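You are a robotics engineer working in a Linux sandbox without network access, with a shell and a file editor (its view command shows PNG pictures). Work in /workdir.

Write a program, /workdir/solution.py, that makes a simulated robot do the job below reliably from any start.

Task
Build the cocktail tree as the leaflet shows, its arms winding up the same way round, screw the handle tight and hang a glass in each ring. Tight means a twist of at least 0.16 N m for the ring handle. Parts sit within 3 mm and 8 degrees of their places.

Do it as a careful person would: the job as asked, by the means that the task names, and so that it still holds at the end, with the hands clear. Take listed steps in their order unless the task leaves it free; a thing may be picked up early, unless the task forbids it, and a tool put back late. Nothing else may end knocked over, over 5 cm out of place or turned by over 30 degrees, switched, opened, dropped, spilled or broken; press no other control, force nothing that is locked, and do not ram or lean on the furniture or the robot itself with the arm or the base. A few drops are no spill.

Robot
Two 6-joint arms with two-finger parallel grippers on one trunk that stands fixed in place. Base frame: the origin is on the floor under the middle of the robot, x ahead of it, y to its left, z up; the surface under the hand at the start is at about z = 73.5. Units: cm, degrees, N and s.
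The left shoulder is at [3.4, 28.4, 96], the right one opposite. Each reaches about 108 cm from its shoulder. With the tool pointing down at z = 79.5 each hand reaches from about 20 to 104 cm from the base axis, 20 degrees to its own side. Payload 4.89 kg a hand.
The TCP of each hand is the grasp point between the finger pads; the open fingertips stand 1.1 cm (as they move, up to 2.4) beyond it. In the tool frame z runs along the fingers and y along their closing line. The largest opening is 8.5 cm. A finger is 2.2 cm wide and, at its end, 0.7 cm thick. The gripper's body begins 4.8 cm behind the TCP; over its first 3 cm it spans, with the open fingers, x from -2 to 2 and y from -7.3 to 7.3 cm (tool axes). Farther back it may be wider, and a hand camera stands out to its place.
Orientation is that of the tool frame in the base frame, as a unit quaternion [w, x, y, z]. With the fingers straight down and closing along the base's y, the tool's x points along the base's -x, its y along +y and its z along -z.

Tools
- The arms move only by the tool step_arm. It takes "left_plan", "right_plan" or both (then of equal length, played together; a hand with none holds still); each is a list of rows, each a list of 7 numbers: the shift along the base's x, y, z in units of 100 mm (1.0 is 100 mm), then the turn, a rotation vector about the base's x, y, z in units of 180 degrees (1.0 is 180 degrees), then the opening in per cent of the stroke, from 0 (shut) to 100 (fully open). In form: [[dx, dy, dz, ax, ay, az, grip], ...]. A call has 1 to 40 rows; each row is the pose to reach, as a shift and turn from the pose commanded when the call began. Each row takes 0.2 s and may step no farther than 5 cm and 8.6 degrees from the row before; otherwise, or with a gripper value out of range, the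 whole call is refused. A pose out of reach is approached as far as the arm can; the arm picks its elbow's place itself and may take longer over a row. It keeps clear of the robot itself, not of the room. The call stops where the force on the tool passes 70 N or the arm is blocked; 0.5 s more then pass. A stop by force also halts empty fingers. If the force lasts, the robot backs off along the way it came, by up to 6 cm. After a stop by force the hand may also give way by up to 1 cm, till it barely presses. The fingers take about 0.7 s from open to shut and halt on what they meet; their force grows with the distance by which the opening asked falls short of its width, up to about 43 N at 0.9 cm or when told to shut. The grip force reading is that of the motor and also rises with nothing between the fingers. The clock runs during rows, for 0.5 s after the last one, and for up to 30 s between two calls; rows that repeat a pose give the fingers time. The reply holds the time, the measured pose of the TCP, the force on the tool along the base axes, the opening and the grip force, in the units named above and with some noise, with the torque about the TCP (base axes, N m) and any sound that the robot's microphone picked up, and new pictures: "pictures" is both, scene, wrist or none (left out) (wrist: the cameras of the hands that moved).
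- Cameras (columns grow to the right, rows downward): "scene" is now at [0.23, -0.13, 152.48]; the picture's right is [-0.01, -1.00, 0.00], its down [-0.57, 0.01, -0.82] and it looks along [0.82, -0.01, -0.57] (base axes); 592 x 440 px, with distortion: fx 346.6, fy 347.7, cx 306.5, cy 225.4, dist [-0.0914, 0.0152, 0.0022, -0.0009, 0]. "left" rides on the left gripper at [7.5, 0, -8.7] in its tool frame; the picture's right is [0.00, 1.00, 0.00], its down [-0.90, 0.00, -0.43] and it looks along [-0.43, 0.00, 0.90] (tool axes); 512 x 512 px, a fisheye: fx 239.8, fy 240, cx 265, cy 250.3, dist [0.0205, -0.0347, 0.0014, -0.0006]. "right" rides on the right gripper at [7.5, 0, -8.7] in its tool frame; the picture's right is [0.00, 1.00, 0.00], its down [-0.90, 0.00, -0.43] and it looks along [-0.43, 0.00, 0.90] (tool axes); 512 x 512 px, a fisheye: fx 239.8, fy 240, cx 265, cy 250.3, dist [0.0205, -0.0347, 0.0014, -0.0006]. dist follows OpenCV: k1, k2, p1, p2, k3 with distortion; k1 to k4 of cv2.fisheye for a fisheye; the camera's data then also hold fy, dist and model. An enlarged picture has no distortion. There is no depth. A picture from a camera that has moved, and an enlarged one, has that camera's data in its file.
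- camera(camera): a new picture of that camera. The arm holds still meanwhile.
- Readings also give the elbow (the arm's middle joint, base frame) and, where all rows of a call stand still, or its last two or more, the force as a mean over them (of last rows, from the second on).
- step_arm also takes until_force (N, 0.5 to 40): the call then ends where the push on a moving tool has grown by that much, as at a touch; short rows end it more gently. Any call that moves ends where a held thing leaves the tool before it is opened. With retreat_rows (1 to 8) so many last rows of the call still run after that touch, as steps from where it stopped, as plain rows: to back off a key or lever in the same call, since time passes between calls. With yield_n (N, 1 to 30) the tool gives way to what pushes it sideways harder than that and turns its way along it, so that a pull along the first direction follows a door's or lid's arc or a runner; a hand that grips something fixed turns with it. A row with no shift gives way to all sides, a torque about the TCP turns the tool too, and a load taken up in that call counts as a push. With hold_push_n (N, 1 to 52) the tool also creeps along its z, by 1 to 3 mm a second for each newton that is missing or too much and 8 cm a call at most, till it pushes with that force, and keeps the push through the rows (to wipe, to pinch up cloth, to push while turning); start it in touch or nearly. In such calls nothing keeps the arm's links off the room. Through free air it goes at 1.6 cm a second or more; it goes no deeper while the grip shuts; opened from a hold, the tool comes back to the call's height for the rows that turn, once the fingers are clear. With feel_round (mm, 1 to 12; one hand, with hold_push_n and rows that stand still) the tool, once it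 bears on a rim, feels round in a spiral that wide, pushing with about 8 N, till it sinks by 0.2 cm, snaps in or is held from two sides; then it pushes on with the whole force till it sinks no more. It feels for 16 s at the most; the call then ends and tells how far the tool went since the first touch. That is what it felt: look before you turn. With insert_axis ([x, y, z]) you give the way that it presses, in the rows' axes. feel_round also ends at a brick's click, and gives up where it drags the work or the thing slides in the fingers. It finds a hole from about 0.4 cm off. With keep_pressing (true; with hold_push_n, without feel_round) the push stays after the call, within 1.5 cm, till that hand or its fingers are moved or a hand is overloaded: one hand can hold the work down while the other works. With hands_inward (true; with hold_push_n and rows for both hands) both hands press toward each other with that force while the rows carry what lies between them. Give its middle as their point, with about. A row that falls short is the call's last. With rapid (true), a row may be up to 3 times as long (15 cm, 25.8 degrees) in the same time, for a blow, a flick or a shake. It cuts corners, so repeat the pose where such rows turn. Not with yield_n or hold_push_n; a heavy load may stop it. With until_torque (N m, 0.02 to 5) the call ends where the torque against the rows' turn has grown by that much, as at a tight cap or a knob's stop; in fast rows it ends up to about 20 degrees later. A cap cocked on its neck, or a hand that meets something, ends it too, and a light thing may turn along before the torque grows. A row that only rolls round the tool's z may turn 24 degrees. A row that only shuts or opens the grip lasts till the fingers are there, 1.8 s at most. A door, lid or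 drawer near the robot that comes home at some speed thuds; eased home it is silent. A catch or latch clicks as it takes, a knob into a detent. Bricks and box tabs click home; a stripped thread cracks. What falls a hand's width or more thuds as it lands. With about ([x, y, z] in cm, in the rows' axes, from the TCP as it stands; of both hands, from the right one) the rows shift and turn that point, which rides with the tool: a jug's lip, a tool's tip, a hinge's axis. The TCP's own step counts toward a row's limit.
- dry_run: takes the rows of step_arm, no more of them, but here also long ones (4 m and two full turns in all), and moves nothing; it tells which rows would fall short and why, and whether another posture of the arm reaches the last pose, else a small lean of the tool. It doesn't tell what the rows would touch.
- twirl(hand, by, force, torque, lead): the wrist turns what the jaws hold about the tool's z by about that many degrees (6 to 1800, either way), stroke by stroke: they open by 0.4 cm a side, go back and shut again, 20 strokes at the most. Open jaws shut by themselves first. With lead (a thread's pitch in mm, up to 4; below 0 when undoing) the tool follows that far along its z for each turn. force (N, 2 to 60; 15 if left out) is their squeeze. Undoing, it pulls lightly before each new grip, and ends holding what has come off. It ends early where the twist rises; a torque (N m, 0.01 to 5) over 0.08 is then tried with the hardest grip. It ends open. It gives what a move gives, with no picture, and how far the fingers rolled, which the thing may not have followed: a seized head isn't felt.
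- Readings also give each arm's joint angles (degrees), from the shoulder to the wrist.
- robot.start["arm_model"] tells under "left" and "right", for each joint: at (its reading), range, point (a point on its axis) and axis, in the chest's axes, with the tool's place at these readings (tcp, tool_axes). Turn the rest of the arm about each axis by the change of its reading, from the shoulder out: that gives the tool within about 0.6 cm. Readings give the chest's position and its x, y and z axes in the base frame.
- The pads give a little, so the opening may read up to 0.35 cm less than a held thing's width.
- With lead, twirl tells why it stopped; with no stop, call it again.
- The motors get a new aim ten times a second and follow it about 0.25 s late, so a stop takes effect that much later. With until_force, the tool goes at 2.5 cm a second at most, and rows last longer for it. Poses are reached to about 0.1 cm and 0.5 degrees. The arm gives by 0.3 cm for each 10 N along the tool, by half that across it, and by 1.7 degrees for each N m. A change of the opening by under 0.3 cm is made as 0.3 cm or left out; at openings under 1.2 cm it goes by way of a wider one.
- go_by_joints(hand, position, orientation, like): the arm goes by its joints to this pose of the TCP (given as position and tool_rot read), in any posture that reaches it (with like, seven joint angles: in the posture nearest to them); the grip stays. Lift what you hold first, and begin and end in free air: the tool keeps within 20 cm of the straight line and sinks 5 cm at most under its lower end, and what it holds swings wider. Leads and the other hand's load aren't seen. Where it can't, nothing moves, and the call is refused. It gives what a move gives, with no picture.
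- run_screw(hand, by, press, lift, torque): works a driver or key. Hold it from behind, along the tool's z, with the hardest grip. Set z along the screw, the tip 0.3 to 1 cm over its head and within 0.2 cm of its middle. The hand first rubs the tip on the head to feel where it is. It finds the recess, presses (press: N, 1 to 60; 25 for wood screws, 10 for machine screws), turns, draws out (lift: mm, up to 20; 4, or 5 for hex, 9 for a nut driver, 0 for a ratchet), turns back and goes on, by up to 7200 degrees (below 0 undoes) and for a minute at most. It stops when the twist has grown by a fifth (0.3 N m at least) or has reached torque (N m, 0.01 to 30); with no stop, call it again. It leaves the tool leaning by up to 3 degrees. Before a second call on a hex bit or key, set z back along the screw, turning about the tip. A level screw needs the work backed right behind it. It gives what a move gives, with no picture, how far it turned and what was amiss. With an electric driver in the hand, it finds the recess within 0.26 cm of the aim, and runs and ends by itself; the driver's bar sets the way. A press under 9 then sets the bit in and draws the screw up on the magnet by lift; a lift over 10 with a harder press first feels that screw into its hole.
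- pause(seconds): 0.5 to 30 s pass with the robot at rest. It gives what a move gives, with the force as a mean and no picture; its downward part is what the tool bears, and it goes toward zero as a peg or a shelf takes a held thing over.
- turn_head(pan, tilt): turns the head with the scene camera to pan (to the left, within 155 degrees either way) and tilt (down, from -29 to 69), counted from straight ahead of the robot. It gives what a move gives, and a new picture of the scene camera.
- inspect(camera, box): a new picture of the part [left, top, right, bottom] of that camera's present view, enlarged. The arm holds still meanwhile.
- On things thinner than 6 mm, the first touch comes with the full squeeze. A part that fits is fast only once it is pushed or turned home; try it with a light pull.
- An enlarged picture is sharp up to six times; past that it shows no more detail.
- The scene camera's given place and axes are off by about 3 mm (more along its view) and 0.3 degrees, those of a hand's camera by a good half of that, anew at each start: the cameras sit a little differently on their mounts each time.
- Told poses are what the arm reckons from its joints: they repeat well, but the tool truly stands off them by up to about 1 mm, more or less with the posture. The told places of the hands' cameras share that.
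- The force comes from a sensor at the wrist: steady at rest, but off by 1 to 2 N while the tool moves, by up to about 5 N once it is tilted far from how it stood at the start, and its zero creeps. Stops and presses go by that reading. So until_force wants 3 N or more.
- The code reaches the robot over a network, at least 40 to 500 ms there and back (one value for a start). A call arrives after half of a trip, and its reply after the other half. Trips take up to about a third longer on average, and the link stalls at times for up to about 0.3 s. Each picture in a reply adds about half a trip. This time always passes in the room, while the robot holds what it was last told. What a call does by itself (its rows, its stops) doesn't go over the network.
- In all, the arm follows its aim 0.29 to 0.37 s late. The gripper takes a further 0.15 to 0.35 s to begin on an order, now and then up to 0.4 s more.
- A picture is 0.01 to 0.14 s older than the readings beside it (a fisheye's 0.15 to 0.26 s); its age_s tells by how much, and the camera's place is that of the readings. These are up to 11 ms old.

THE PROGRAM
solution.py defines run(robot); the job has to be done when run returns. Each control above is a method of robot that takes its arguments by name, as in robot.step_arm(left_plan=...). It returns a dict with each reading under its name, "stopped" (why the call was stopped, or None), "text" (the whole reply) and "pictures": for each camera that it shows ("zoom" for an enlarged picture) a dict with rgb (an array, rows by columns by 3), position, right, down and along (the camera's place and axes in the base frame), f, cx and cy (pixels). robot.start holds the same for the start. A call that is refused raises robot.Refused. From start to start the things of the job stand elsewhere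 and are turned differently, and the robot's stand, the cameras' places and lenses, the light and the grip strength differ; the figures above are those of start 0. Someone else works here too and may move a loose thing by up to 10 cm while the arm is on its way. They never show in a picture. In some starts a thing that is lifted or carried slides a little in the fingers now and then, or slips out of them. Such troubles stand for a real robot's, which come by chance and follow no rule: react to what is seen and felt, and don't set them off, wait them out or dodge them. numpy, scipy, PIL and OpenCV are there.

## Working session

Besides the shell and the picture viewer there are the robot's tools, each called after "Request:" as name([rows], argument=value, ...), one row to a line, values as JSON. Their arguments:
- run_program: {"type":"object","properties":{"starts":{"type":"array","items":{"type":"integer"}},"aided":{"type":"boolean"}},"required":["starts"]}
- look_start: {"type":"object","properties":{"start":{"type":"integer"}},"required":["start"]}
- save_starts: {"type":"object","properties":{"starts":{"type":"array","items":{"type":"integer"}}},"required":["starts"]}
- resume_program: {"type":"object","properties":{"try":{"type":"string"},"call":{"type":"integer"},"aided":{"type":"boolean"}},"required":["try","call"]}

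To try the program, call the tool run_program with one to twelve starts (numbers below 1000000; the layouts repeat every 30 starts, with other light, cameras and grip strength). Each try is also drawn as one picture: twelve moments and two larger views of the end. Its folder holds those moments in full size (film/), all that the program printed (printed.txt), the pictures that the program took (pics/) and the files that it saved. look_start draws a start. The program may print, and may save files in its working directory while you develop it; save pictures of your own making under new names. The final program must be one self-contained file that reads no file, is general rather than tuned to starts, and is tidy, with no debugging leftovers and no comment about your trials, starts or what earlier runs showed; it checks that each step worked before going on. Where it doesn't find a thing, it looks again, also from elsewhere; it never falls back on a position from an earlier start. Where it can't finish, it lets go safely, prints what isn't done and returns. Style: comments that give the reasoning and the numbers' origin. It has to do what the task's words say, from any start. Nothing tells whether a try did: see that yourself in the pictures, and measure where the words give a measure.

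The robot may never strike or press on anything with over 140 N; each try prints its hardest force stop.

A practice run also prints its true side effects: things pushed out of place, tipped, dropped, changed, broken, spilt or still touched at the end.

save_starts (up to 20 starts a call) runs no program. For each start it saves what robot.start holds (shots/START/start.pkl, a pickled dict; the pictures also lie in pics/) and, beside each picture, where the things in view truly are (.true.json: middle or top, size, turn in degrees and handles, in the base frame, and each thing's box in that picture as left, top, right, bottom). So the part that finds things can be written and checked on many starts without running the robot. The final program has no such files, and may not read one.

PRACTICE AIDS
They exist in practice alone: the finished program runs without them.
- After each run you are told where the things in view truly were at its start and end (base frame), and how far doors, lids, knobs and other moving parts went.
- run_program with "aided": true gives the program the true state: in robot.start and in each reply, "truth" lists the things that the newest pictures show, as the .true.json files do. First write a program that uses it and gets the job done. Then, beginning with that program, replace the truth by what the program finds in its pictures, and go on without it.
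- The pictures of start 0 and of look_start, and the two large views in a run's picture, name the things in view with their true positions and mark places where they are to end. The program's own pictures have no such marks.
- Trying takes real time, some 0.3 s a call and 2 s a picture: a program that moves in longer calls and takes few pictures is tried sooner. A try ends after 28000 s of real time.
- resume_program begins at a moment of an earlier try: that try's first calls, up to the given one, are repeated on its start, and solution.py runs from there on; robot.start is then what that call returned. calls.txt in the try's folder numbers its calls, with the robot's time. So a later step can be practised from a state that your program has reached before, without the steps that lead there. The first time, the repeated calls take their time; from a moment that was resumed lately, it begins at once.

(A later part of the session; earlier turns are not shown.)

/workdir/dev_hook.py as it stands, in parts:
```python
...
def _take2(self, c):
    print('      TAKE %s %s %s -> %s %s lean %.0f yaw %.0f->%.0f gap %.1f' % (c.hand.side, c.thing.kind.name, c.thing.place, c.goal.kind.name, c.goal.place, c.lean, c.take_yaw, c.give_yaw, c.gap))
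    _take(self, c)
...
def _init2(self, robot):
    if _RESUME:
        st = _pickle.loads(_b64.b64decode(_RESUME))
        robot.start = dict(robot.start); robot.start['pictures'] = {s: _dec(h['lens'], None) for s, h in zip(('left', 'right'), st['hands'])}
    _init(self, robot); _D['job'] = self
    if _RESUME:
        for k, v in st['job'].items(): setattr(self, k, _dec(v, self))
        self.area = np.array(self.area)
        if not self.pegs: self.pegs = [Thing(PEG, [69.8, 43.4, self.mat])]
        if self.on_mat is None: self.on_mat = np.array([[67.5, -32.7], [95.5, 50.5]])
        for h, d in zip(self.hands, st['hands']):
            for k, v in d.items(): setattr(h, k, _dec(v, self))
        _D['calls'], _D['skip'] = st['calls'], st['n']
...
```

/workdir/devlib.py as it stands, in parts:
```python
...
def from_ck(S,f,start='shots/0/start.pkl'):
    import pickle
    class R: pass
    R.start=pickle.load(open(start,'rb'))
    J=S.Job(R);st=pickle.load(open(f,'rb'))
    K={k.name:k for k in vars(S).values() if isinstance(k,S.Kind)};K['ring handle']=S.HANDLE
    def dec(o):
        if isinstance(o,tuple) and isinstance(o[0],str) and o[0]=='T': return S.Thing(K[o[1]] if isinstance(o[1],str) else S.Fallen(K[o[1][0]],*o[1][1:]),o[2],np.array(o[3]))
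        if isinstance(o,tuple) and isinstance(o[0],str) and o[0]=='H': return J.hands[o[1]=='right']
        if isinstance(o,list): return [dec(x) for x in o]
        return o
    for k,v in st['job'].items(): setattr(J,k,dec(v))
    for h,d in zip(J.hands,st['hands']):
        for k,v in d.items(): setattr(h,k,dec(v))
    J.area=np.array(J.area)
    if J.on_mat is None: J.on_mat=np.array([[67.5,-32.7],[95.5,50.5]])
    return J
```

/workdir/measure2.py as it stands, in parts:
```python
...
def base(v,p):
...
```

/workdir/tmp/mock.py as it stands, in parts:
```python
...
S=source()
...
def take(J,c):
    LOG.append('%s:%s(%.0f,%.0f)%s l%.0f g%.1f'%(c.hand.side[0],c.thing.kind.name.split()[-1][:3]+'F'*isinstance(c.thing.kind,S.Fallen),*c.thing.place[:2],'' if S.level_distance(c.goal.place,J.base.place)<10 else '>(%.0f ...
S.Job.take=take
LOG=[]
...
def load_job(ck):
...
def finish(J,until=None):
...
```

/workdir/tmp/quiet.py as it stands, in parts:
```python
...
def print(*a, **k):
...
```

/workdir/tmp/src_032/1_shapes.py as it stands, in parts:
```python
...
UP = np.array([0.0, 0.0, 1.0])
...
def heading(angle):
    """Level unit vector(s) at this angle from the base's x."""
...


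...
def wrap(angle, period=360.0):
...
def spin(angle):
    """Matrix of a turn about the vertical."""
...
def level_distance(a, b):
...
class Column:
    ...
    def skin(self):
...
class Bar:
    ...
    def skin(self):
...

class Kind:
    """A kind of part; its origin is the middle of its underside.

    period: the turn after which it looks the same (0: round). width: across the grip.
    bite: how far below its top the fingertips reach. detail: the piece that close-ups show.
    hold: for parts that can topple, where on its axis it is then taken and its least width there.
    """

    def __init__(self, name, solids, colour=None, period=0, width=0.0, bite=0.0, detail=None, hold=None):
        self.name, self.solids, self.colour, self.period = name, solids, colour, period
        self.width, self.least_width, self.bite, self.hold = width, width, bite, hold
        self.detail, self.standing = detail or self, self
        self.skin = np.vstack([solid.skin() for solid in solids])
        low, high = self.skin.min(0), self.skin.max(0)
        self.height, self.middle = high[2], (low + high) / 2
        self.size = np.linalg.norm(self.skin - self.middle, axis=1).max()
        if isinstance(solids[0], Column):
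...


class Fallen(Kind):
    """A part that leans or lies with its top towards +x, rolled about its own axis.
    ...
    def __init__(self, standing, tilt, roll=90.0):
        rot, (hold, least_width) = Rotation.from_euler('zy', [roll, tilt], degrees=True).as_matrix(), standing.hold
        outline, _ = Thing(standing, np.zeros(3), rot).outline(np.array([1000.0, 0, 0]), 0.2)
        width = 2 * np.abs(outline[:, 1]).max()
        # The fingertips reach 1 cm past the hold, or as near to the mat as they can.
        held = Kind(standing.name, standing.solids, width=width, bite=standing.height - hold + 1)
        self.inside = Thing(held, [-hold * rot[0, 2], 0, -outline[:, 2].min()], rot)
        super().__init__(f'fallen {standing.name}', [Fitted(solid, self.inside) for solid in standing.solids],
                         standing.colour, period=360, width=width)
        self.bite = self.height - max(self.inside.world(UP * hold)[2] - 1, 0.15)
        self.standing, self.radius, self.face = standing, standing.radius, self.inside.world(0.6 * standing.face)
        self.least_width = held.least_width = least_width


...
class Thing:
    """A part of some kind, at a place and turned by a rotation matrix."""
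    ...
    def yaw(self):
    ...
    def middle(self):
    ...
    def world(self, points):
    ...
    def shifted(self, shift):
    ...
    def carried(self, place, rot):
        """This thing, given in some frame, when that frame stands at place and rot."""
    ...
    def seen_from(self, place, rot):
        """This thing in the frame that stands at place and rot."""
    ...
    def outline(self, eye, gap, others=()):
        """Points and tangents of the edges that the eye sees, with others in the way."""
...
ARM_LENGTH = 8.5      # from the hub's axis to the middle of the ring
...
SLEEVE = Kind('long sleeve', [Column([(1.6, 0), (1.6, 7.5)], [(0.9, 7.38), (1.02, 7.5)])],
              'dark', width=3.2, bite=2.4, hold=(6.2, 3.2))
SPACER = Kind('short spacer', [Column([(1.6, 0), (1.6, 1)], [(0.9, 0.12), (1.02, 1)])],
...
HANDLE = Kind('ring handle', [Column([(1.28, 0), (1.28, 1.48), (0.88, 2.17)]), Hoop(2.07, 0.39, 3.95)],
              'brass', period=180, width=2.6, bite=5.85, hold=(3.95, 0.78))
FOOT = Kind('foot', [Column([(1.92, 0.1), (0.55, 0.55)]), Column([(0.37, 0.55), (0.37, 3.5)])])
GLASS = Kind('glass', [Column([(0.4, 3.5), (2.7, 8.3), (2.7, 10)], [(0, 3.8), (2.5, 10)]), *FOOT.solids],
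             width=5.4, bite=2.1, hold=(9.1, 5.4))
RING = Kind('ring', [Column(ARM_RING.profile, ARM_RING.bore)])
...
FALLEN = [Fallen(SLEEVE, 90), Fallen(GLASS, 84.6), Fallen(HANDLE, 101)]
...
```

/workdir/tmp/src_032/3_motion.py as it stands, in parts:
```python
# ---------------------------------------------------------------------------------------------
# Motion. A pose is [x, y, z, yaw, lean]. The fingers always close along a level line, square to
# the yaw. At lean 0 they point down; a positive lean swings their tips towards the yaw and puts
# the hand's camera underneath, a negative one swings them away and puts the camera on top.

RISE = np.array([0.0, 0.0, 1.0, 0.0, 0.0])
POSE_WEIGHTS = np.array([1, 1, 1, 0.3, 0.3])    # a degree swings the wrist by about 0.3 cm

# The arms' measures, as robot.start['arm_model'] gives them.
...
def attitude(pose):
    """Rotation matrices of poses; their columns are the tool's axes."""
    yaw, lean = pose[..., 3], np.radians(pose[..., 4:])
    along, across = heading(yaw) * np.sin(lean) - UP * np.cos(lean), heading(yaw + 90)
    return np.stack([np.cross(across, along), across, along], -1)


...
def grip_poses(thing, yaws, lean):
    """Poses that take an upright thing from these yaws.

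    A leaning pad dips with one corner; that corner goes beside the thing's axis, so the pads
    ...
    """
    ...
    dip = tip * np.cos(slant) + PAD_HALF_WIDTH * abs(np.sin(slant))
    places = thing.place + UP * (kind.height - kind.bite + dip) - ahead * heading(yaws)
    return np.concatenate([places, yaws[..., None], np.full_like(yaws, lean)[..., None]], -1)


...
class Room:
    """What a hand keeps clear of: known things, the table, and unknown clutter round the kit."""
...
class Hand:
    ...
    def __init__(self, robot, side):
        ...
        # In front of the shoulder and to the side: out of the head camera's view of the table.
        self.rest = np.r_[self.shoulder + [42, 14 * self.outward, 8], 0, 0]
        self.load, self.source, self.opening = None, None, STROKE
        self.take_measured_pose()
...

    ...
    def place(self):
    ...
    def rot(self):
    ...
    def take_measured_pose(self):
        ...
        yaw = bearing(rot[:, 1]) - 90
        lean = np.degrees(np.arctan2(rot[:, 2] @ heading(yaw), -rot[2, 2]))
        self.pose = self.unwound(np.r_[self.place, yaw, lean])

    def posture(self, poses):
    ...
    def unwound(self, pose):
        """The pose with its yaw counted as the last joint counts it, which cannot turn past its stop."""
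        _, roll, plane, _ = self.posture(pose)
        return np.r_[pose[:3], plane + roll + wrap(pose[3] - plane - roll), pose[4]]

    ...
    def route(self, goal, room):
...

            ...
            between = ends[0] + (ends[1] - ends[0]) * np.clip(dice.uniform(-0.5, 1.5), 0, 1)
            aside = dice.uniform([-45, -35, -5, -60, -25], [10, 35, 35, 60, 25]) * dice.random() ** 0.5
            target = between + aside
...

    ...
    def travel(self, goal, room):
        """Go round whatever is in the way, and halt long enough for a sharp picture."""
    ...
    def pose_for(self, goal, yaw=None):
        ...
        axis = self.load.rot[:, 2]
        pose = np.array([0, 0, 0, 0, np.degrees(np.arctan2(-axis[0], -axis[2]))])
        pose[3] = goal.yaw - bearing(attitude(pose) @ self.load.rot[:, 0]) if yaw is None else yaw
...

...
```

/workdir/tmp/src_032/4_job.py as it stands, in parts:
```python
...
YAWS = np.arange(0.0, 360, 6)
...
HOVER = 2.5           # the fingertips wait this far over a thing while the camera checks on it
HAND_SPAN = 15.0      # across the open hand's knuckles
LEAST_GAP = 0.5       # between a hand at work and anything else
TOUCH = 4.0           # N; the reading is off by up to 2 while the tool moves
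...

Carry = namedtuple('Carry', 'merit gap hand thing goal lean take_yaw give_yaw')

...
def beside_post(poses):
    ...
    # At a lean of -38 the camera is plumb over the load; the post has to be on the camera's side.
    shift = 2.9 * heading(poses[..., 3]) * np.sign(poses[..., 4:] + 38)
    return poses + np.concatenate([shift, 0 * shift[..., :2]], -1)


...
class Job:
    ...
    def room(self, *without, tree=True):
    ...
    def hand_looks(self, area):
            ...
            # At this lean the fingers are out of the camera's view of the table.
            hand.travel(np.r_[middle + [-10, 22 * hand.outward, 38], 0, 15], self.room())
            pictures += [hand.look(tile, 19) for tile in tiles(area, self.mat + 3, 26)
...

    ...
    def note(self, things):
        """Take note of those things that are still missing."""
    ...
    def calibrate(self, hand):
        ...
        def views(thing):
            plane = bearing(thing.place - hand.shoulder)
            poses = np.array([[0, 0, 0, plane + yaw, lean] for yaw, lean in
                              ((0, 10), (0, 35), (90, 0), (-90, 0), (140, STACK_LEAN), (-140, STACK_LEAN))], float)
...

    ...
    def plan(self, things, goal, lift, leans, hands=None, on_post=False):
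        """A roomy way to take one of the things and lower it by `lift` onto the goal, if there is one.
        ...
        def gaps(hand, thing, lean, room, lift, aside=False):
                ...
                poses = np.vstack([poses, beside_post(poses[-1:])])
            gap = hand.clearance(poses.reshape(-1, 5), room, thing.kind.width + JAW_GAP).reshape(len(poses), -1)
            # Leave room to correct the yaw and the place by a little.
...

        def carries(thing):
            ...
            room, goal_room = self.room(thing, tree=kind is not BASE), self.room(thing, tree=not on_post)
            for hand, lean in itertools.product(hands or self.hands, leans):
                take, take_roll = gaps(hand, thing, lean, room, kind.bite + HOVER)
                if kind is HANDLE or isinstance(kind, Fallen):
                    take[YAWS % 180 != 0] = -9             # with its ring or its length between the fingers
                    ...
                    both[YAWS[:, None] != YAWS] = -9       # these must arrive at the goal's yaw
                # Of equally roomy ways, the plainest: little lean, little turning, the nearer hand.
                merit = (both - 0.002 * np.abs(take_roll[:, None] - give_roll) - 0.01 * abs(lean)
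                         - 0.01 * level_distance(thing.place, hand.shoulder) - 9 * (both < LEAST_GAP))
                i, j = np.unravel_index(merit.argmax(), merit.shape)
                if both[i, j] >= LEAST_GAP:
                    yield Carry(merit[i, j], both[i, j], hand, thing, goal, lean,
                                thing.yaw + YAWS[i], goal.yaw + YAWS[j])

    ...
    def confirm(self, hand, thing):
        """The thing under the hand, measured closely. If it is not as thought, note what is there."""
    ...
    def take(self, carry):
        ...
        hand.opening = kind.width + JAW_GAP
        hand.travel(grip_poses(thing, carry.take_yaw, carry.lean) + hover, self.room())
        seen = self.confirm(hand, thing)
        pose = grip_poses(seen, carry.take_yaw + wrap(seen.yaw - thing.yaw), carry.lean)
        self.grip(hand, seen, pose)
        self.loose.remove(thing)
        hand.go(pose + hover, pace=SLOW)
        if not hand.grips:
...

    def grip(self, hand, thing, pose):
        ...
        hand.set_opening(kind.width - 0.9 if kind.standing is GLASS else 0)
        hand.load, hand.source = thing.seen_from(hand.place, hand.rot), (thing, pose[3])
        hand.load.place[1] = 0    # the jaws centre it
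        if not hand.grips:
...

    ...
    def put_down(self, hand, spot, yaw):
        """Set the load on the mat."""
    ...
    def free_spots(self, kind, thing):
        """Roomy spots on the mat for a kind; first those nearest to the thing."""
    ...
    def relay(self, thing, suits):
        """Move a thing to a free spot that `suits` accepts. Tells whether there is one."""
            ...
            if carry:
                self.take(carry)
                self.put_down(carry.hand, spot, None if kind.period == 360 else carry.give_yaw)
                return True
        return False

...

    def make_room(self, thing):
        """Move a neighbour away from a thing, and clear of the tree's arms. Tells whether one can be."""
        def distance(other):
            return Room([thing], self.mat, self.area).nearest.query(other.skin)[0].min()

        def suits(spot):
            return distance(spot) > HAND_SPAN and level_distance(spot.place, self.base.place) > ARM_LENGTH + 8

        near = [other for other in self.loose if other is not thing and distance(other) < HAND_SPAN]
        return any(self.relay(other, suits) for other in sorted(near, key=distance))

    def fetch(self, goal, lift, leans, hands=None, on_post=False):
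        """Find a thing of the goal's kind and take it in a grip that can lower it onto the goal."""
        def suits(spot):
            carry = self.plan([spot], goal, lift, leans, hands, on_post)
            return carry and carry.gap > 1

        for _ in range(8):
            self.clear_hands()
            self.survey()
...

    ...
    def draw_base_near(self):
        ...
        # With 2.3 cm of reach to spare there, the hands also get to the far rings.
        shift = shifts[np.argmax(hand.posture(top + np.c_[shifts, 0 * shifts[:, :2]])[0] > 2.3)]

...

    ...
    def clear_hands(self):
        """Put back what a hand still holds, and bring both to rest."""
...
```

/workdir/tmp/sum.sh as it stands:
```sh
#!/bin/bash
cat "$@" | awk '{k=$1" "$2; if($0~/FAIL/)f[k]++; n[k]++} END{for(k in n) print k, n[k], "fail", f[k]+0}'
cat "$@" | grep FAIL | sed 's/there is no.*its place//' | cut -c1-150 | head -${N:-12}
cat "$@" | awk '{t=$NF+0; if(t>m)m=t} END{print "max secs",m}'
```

View /workdir/tmp/m.png

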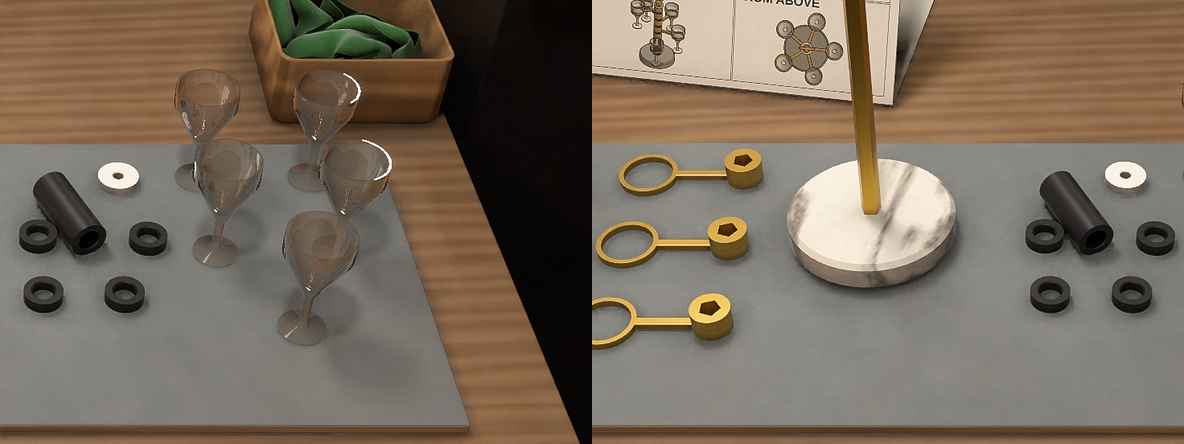

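```bash
cd /workdir && sed -i "s/    if J.on_mat is None: J.on_mat=np.array(\[\[67.5,-32.7\],\[95.5,50.5\]\])/&\n    if not J.pegs: J.pegs=[S.Thing(S.PEG,[69.8,43.4,J.mat])]/" devlib.py && cat > tmp/m3.py <<'E'
import sys;sys.path.insert(0,'/workdir/tmp')
import mock;from mock import *
J=load_job('runs/032_start45/ck_121.pkl')
print(J.area,J.on_mat)
sl=[t for t in J.loose if isinstance(t.kind,S.Fallen)][0]
def dist(o): return S.Room([sl],J.mat,J.area).nearest.query(o.skin)[0].min()
for o in sorted(J.loose,key=dist)[1:9]:
    k=o.kind;c=J.plan([o],o,k.bite+S.HOVER,S.GLASS_LEANS if k is S.GLASS else S.TABLE_LEANS)
    sp=list(J.free_spots(k,o))
    print(k.name,o.place,'%.1f'%dist(o),c and (c.gap,c.lean),len(sp),[(s.place[:2].round().tolist(),round(dist(s))) for s in sp if S.level_distance(s.place,J.base.place)>14][:9])
    J2=[t for t in J.loose];J.loose.remove(o);c=J.plan([sl],sl,5,S.TABLE_LEANS);print('   without it:',c and (c.gap,c.lean));J.loose=J2
E
python3 tmp/m3.py
```

```text
[[ 64.4 -35.8]
 [ 98.7  53. ]] [[ 66.8 -33.8]
 [ 96.7  50.7]]
short spacer [82.6 -3.7 74.3] 0.1 (np.float64(0.5349711626141103), 0.0) 18 [([95.0, -5.0], 5), ([95.0, -1.0], 6), ([69.0, -5.0], 10), ([69.0, -1.0], 11), ([69.0, -9.0], 10), ([69.0, 3.0], 13), ([72.0, -17.0], 10), ([69.0, -13.0], 12), ([69.0, 7.0], 16)]
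   without it: None
short spacer [ 82.4 -13.   74.3] 2.4 (np.float64(2.048174467775601), -20.0) 18 [([72.0, -17.0], 10), ([69.0, -13.0], 12), ([69.0, -17.0], 13), ([69.0, -9.0], 10), ([95.0, -5.0], 5), ([69.0, -5.0], 10), ([95.0, -1.0], 6), ([69.0, -1.0], 11), ([69.0, 3.0], 13)]
   without it: None
top collar [ 90.3 -11.1  74.3] 3.4 (np.float64(2.3850270425017284), -34.0) 18 [([95.0, -9.0], 5), ([95.0, -5.0], 5), ([95.0, -1.0], 6), ([72.0, -17.0], 10), ([69.0, -13.0], 11), ([69.0, -9.0], 10), ([69.0, -17.0], 13), ([69.0, -5.0], 10), ([69.0, -1.0], 11)]
   without it: None
short spacer [75.7 -4.  74.3] 3.8 (np.float64(2.158824203579377), 0.0) 20 [([76.0, -1.0], 5), ([72.0, -1.0], 8), ([69.0, -5.0], 10), ([69.0, -1.0], 11), ([69.0, -9.0], 10), ([69.0, 3.0], 13), ([69.0, -13.0], 12), ([69.0, 7.0], 16), ([72.0, -17.0], 10)]
   without it: None
short spacer [ 75.7 -10.5  74.3] 4.4 (np.float64(1.856975182967386), 0.0) 19 [([72.0, -13.0], 8), ([72.0, -17.0], 10), ([69.0, -9.0], 10), ([69.0, -13.0], 12), ([69.0, -5.0], 10), ([69.0, -17.0], 13), ([69.0, -1.0], 11), ([69.0, 3.0], 13), ([69.0, 7.0], 16)]
   without it: None
glass [ 81.4 -18.7  74.3] 7.6 (np.float64(3.0), 0.0) 1 []
   without it: None
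glass [ 91.  -18.2  74.3] 10.1 (np.float64(2.8660399060541693), 15.0) 1 []
   without it: None
glass [ 72.6 -24.5  74.3] 15.8 (np.float64(3.0), 0.0) 4 [([72.0, -24.0], 16), ([72.0, -28.0], 19), ([72.0, -20.0], 13)]
   without it: None
```

```bash
cd /workdir && python3 - <<'E'
p='src/4_job.py'; s=open(p).read()
old=s[s.index("    def make_room(self, thing):"):s.index("    def fetch(self")]
new='''    def make_room(self, thing):
        """Move a neighbour away from a thing, and clear of the tree's arms. Tells whether one can be."""
        nearest = Room([thing], self.mat, self.area).nearest

        def distance(other):
            return nearest.query(other.skin)[0].min()

        def hinders(other, margin=0.0):
            # The fingers need 4.5 cm beside what they take, and the hand widens upward by 45 degrees.
            return distance(other) < 4.5 + other.kind.height + margin

        def suits(spot):
            from_post = level_distance(spot.place, self.base.place)
            return not hinders(spot, 2) and from_post > ARM_LENGTH + spot.kind.radius + 4

        near = [other for other in self.loose if other is not thing and hinders(other)]
        return any(self.relay(other, suits) for other in sorted(near, key=distance))

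'''
s=s.replace(old,new).replace("HAND_SPAN = 15.0      # across the open hand's knuckles\n","").replace("for _ in range(8):\n            self.clear_hands()","for _ in range(12):\n            self.clear_hands()")
open(p,'w').write(s)
E
cat > tmp/m4.py <<'E'
import sys;sys.path.insert(0,'/workdir/tmp')
import mock;from mock import *
mock.ROUTES=False
rng=np.random.default_rng(int(sys.argv[1]))
def done(J): return any(p.kind is S.SLEEVE for p in J.built)
if sys.argv[1]=='0':
    J=load_job('runs/032_start45/ck_121.pkl');t=time.time();r=finish(J,done);print('case 45',r,' | '.join(LOG),'%.0fs'%(time.time()-t),flush=True)
while True:
    J=load_job('runs/032_start45/ck_045.pkl')
    g=[t for t in J.loose if t.kind is S.SLEEVE][0]
    new=S.Thing(S.FALLEN[0],g.place,S.spin(rng.uniform(0,360)))
    new=new.shifted((g.place+rng.uniform(0,10)*S.heading(rng.uniform(0,360))-new.middle)*[1,1,0])
    if J.room(g).nearest.query(new.skin)[0].min()<.35 or new.skin[:,0].max()>100: continue
    J.loose.remove(g);J.note([new])
    t=time.time();r=finish(J,done)
    print('fallen sleeve',new.middle[:2],round(new.yaw),r,' | '.join(l for l in LOG),'%.0fs'%(time.time()-t),flush=True)
E
(timeout 400 python3 tmp/m4.py 0 > tmp/o0.txt 2>&1 &) ; timeout 400 python3 tmp/m4.py 1 > tmp/o1.txt 2>&1; sleep 1; head -1 tmp/o0.txt | cut -c1-400; tmp/sum.sh tmp/o0.txt tmp/o1.txt
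```

```text
case 45 ok r:spa(83,-4)>(69,-5) l0 g0.5 | r:spa(82,-13)>(72,-17) l-20 g2.0 | r:sleF(82,-7)>(72,3)F l0 g1.7 | r:sleF(72,3)>(72,3) l-45 g2.3 | l:sle(72,3) l-52 g3.0 4s
fallen sleeve 629 fail 250
case 45 1 fail 0
fallen sleeve [82.1 -6.7] 63 FAIL   0s
fallen sleeve [94.6 -3.7] 108 FAIL  r:col(90,-11)>(69,-13) l-20 g1.3 1s
fallen sleeve [ 92.3 -12.6] 30 FAIL  r:spa(83,-11)>(69,-9) l-20 g2.3 2s
fallen sleeve [92.6 -3.8] -73 FAIL  r:col(90,-11)>(69,-13) l-20 g0.8 1s
fallen sleeve [96.1 -7.3] 38 FAIL   1s
fallen sleeve [90.9  0.3] -64 FAIL   0s
fallen sleeve [95.  -6.7] -87 FAIL  r:col(90,-11)>(69,-13) l-34 g0.6 1s
fallen sleeve [94.6 -5.4] 124 FAIL  r:col(90,-11)>(69,-13) l-20 g1.2 1s
fallen sleeve [92.  -2.9] -40 FAIL  r:col(90,-11)>(69,-13) l-20 g1.6 | r:spa(83,-4)>(69,-5) l0 g2.4 1s
fallen sleeve [92.4 -8.1] -64 FAIL  r:spa(83,-4)>(69,-5) l0 g2.4 2s
fallen sleeve [ 92.  -14.1] 176 FAIL  r:col(90,-11)>(95,-1) l-34 g0.6 | r:spa(83,-11)>(69,-9) l-20 g2.4 3s
fallen sleeve [92.2 -6.5] 111 FAIL  r:spa(83,-4)>(69,-5) l0 g2.4 1s
max secs 13
```

```bash
cd /workdir
python3 - <<'E'
def edit(p,*pairs):
    s=open(p).read()
    for a,b in pairs:
        assert s.count(a)==1,a
        s=s.replace(a,b)
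    open(p,'w').write(s)
edit('src/1_shapes.py',
("""class Kind:
    \"\"\"A kind of part;""","""# How a toppled part is taken: how high on its axis, its least width there, how far past the axis
# the fingertips go, and how far the hand may bank about the axis till one of them meets the mat.
Hold = namedtuple('Hold', 'height least_width depth bank')


class Kind:
    \"\"\"A kind of part;"""),
("""    hold: for parts that can topple, where on its axis it is then taken and its least width there.
""","""    guises: ways to move it that leave it looking the same, and offer another grip.
"""),
("""        self.detail, self.standing = detail or self, self
""","""        self.detail, self.standing, self.guises = detail or self, self, [Thing(self, np.zeros(3))]
"""),
("""        rot, (hold, least_width) = Rotation.from_euler('zy', [roll, tilt], degrees=True).as_matrix(), standing.hold
""","""        rot, hold = Rotation.from_euler('zy', [roll, tilt], degrees=True).as_matrix(), standing.hold
"""),
("""        # The fingertips reach 1 cm past the hold, or as near to the mat as they can.
        held = Kind(standing.name, standing.solids, width=width, bite=standing.height - hold + 1)
        self.inside = Thing(held, [-hold * rot[0, 2], 0, -outline[:, 2].min()], rot)
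""","""        held = Kind(standing.name, standing.solids, width=width, bite=standing.height - hold.height + hold.depth)
        self.inside = Thing(held, [-hold.height * rot[0, 2], 0, -outline[:, 2].min()], rot)
"""),
("""        self.bite = self.height - max(self.inside.world(UP * hold)[2] - 1, 0.15)
""","""        pivot = self.inside.world(UP * hold.height)
        self.bite = self.height - max(pivot[2] - hold.depth, 0.15)
"""),
("""        self.least_width = held.least_width = least_width
""","""        self.least_width = held.least_width = hold.least_width
        if hold.bank and tilt > 75:
            # A banked hand reaches farther, and stays clear of what stands on one side.
            rolls = Rotation.from_rotvec(np.outer([hold.bank, -hold.bank], heading(0.0)), degrees=True)
            self.guises += [Thing(self, pivot - turn @ pivot, turn) for turn in rolls.as_matrix()]
            if len(standing.solids) == 1:    # a plain tube can be taken by either end
                self.guises += [guise.carried(self.middle * [2, 0, 0], spin(180)) for guise in self.guises]
"""),
("hold=(6.2, 3.2))","hold=Hold(6.2, 3.2, 0.7, 19))"),
("hold=(3.95, 0.78))","hold=Hold(3.95, 0.78, 1.0, 0))"),
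("hold=(9.1, 5.4))","hold=Hold(9.1, 5.4, 1.0, 27))"),
)
edit('src/3_motion.py',
("""# Motion. A pose is [x, y, z, yaw, lean]. The fingers always close along a level line, square to
# the yaw. At lean 0 they point down; a positive lean swings their tips towards the yaw and puts
# the hand's camera underneath, a negative one swings them away and puts the camera on top.

RISE = np.array([0.0, 0.0, 1.0, 0.0, 0.0])
POSE_WEIGHTS = np.array([1, 1, 1, 0.3, 0.3])    # a degree swings the wrist by about 0.3 cm
""","""# Motion. A pose is [x, y, z, yaw, lean, bank]. The fingers close square to the yaw. At lean 0 they
# point down; a positive lean swings their tips towards the yaw and puts the hand's camera
# underneath, a negative one swings them away and puts the camera on top. A bank tilts their
# closing line, which is level for all but lying things.

RISE = np.array([0.0, 0.0, 1.0, 0.0, 0.0, 0.0])
POSE_WEIGHTS = np.array([1, 1, 1, 0.3, 0.3, 0.3])    # a degree swings the wrist by about 0.3 cm
"""),
("""    yaw, lean = pose[..., 3], np.radians(pose[..., 4:])
    along, across = heading(yaw) * np.sin(lean) - UP * np.cos(lean), heading(yaw + 90)
""","""    yaw, lean, bank = pose[..., 3], np.radians(pose[..., 4:5]), np.radians(pose[..., 5:])
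    across = heading(yaw + 90) * np.cos(bank) + UP * np.sin(bank)
    along = heading(yaw) * np.sin(lean) - np.cross(heading(yaw), across) * np.cos(lean)
"""),
('''    """Poses that take an upright thing from these yaws.
''','''    """Poses that take a thing from these yaws.
'''),
("""    places = thing.place + UP * (kind.height - kind.bite + dip) - ahead * heading(yaws)
    return np.concatenate([places, yaws[..., None], np.full_like(yaws, lean)[..., None]], -1)
""","""    places = thing.world(UP * (kind.height - kind.bite + dip)) - ahead * heading(yaws)
    banks = np.degrees(np.arcsin(heading(yaws - 90) @ thing.rot[:, 2]))
    return np.concatenate([places, np.stack([yaws, np.full_like(yaws, lean), banks], -1)], -1)
"""),
("[42, 14 * self.outward, 8], 0, 0]","[42, 14 * self.outward, 8], 0, 0, 0]"),
("""        lean = np.degrees(np.arctan2(rot[:, 2] @ heading(yaw), -rot[2, 2]))
        self.pose = self.unwound(np.r_[self.place, yaw, lean])
""","""        lean, bank = np.degrees(np.arcsin([rot[:, 2] @ heading(yaw), rot[2, 1]]))
        # A bank under 3 degrees is only the arm giving way, and is not to be kept up.
        self.pose = self.unwound(np.r_[self.place, yaw, lean, bank * (abs(bank) > 3)])
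"""),
("wrap(pose[3] - plane - roll), pose[4]]","wrap(pose[3] - plane - roll), pose[4:]]"),
("dice.uniform([-45, -35, -5, -60, -25], [10, 35, 35, 60, 25])","dice.uniform([-45, -35, -5, -60, -25, 0], [10, 35, 35, 60, 25, 0])"),
("np.degrees(np.arctan2(-axis[0], -axis[2]))])","np.degrees(np.arctan2(-axis[0], -axis[2])), 0])"),
)
edit('src/4_job.py',
("'merit gap hand thing goal lean take_yaw give_yaw'","'merit gap hand thing guise goal lean take_yaw give_yaw'"),
("""np.sign(poses[..., 4:] + 38)
    return poses + np.concatenate([shift, 0 * shift[..., :2]], -1)
""","""np.sign(poses[..., 4:5] + 38)
    return poses + np.concatenate([shift, 0 * shift], -1)
"""),
("38], 0, 15], self.room())","38], 0, 15, 0], self.room())"),
("plane + yaw, lean] for yaw, lean in","plane + yaw, lean, 0] for yaw, lean in"),
("poses.reshape(-1, 5)","np.vstack(poses)"),
("""            for hand, lean in itertools.product(hands or self.hands, leans):
                take, take_roll = gaps(hand, thing, lean, room, kind.bite + HOVER)
""","""            for hand, lean, guise in itertools.product(hands or self.hands, leans, kind.guises):
                same = guise.carried(thing.place, thing.rot)
                take, take_roll = gaps(hand, same, lean, room, kind.bite + HOVER)
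"""),
("""                # Of equally roomy ways, the plainest: little lean, little turning, the nearer hand.
                merit = (both - 0.002 * np.abs(take_roll[:, None] - give_roll) - 0.01 * abs(lean)
                         - 0.01 * level_distance(thing.place, hand.shoulder) - 9 * (both < LEAST_GAP))
""","""                # Of equally roomy ways, the plainest: little slant, little turning, the nearer hand.
                merit = (both - 0.01 * abs(lean) - 0.08 * guise.tilt - 0.002 * np.abs(take_roll[:, None] - give_roll)
                         - 0.01 * level_distance(thing.place, hand.shoulder) - 9 * (both < LEAST_GAP))
"""),
("""hand, thing, goal, lean,
                                thing.yaw + YAWS[i],""","""hand, thing, guise, goal, lean,
                                same.yaw + YAWS[i],"""),
("""        hand.travel(grip_poses(thing, carry.take_yaw, carry.lean) + hover, self.room())
        seen = self.confirm(hand, thing)
        pose = grip_poses(seen, carry.take_yaw + wrap(seen.yaw - thing.yaw), carry.lean)
        self.grip(hand, seen, pose)
        self.loose.remove(thing)
""","""        pose = grip_poses(carry.guise.carried(thing.place, thing.rot), carry.take_yaw, carry.lean)
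        hand.travel(pose + hover, self.room())
        seen = self.confirm(hand, thing)
        same = carry.guise.carried(seen.place, seen.rot)
        pose = grip_poses(same, carry.take_yaw + wrap(seen.yaw - thing.yaw), carry.lean)
        self.grip(hand, same, pose)
        self.loose.remove(thing)
        hand.source = seen, pose[3]
"""),
("        hand.load, hand.source = thing.seen_from(hand.place, hand.rot), (thing, pose[3])\n","        hand.load = thing.seen_from(hand.place, hand.rot)\n"),
("np.c_[shifts, 0 * shifts[:, :2]]","np.c_[shifts, 0 * shifts]"),
("""                self.take(carry)
                self.put_down(carry.hand, spot, None if kind.period == 360 else carry.give_yaw)
""","""                self.take(carry)
                carry.hand.source = spot, None if kind.period == 360 else carry.give_yaw
                self.put_down(carry.hand, *carry.hand.source)
"""),
)
E
grep -n "class \|^def " src/1_shapes.py | sed -n '14,30p'; sed -i 's/for k,v in d.items(): setattr(h,k,dec(v))/&\n        h.pose=np.r_[h.pose,0][:6]/' devlib.py; sed -i 's/            for k, v in d.items(): setattr(h, k, _dec(v, self))/&\n            h.pose = np.r_[h.pose, 0][:6]/' dev_hook.py; sed -i "s/ l%.0f g%.1f'%/ l%.0f b%.0f g%.1f'%/; s/c.lean,c.gap))/c.lean,c.guise.tilt,c.gap))/" tmp/mock.py; sed -i "s/lean %.0f yaw %.0f->%.0f gap %.1f' % (c.hand.side, c.thing.kind.name, c.thing.place, c.goal.kind.name, c.goal.place, c.lean,/lean %.0f bank %.0f yaw %.0f->%.0f gap %.1f' % (c.hand.side, c.thing.kind.name, c.thing.place, c.goal.kind.name, c.goal.place, c.lean, c.guise.tilt,/" dev_hook.py
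(timeout 400 python3 tmp/m4.py 0 > tmp/o0.txt 2>&1 &) ; timeout 400 python3 tmp/m4.py 1 > tmp/o1.txt 2>&1; sleep 1; head -5 tmp/o0.txt | cut -c1-300; tmp/sum.sh tmp/o0.txt tmp/o1.txt
```

```text
174:class Fitted:
196:class Kind:
217:class Fallen(Kind):
243:def in_sight(points, eye, bodies):
251:class Thing:
Traceback (most recent call last):
  File "/workdir/tmp/m4.py", line 7, in <module>
    J=load_job('runs/032_start45/ck_121.pkl');t=time.time();r=finish(J,done);print('case 45',r,' | '.join(LOG),'%.0fs'%(time.time()-t),flush=True)
                                                              ~~~~~~^^^^^^^^
  File "/workdir/tmp/mock.py", line 52, in finish
hand.go(hand.pose + 2 fail 0
File "/workdir/tmp/mock.py", 2 fail 0
ValueError: operands 2 fail 0
self.put_down(carry.hand, *carry.hand.source) 2 fail 0
~~~~~~^^^^^^^^  2 fail 0
~~~~~~~~~~^^^^^^^^^^^^^^  1 fail 0
return any(self.relay(other, 2 fail 0
File "/workdir/tmp/_all.py", 14 fail 0
File "/workdir/tmp/m4.py", 2 fail 0
return self.relay(fallen, 1 fail 0
~~~~~~~~~~^^^^^^^^^^^^^^^^^^  1 fail 0
~~~^^^^^^^^^^^^^^^^^^^^^^^^^^^^^^^^^^^^^^^^^^^^^^^^^^^^^^^^^^^^^^^^^^^^^^^^^^^^^^^^^^^^^^^^^^^^  1 fail 0
carry = 2 fail 0
try: st[0](*st[1:]) 2 fail 0
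~~~~~~~~~~~~~^^^^^^^  1 fail 0
if not 2 fail 0
t=time.time();r=finish(J,done)  1 fail 0
J=load_job('runs/032_start45/ck_121.pkl');t=time.time();r=finish(J,done);print('case 45',r,' 1 fail 0
Traceback (most 2 fail 0
~~~~~~~~~~~~^^^^^^  2 fail 0
~~~~~^^^^^^^^^  2 fail 0
~~~~~~~~~~~~~~~~~~~~~~~^~~~~~~~~~~~~~~~~~~~~~~~~~~~~~~~~~~~~~~~~~~~~~~~  2 fail 0
self.release(hand)  2 fail 0
~~~~~~~~~~~~~^^^^^^^^^^^^^^^^^^^^^^^^^^^^^^^^  2 fail 0
or any(map(self.make_room, 1 fail 0
~~~^^^^^^^^^^^^^^^^^^^^^^^^^^^^^  1 fail 0
max secs 
```

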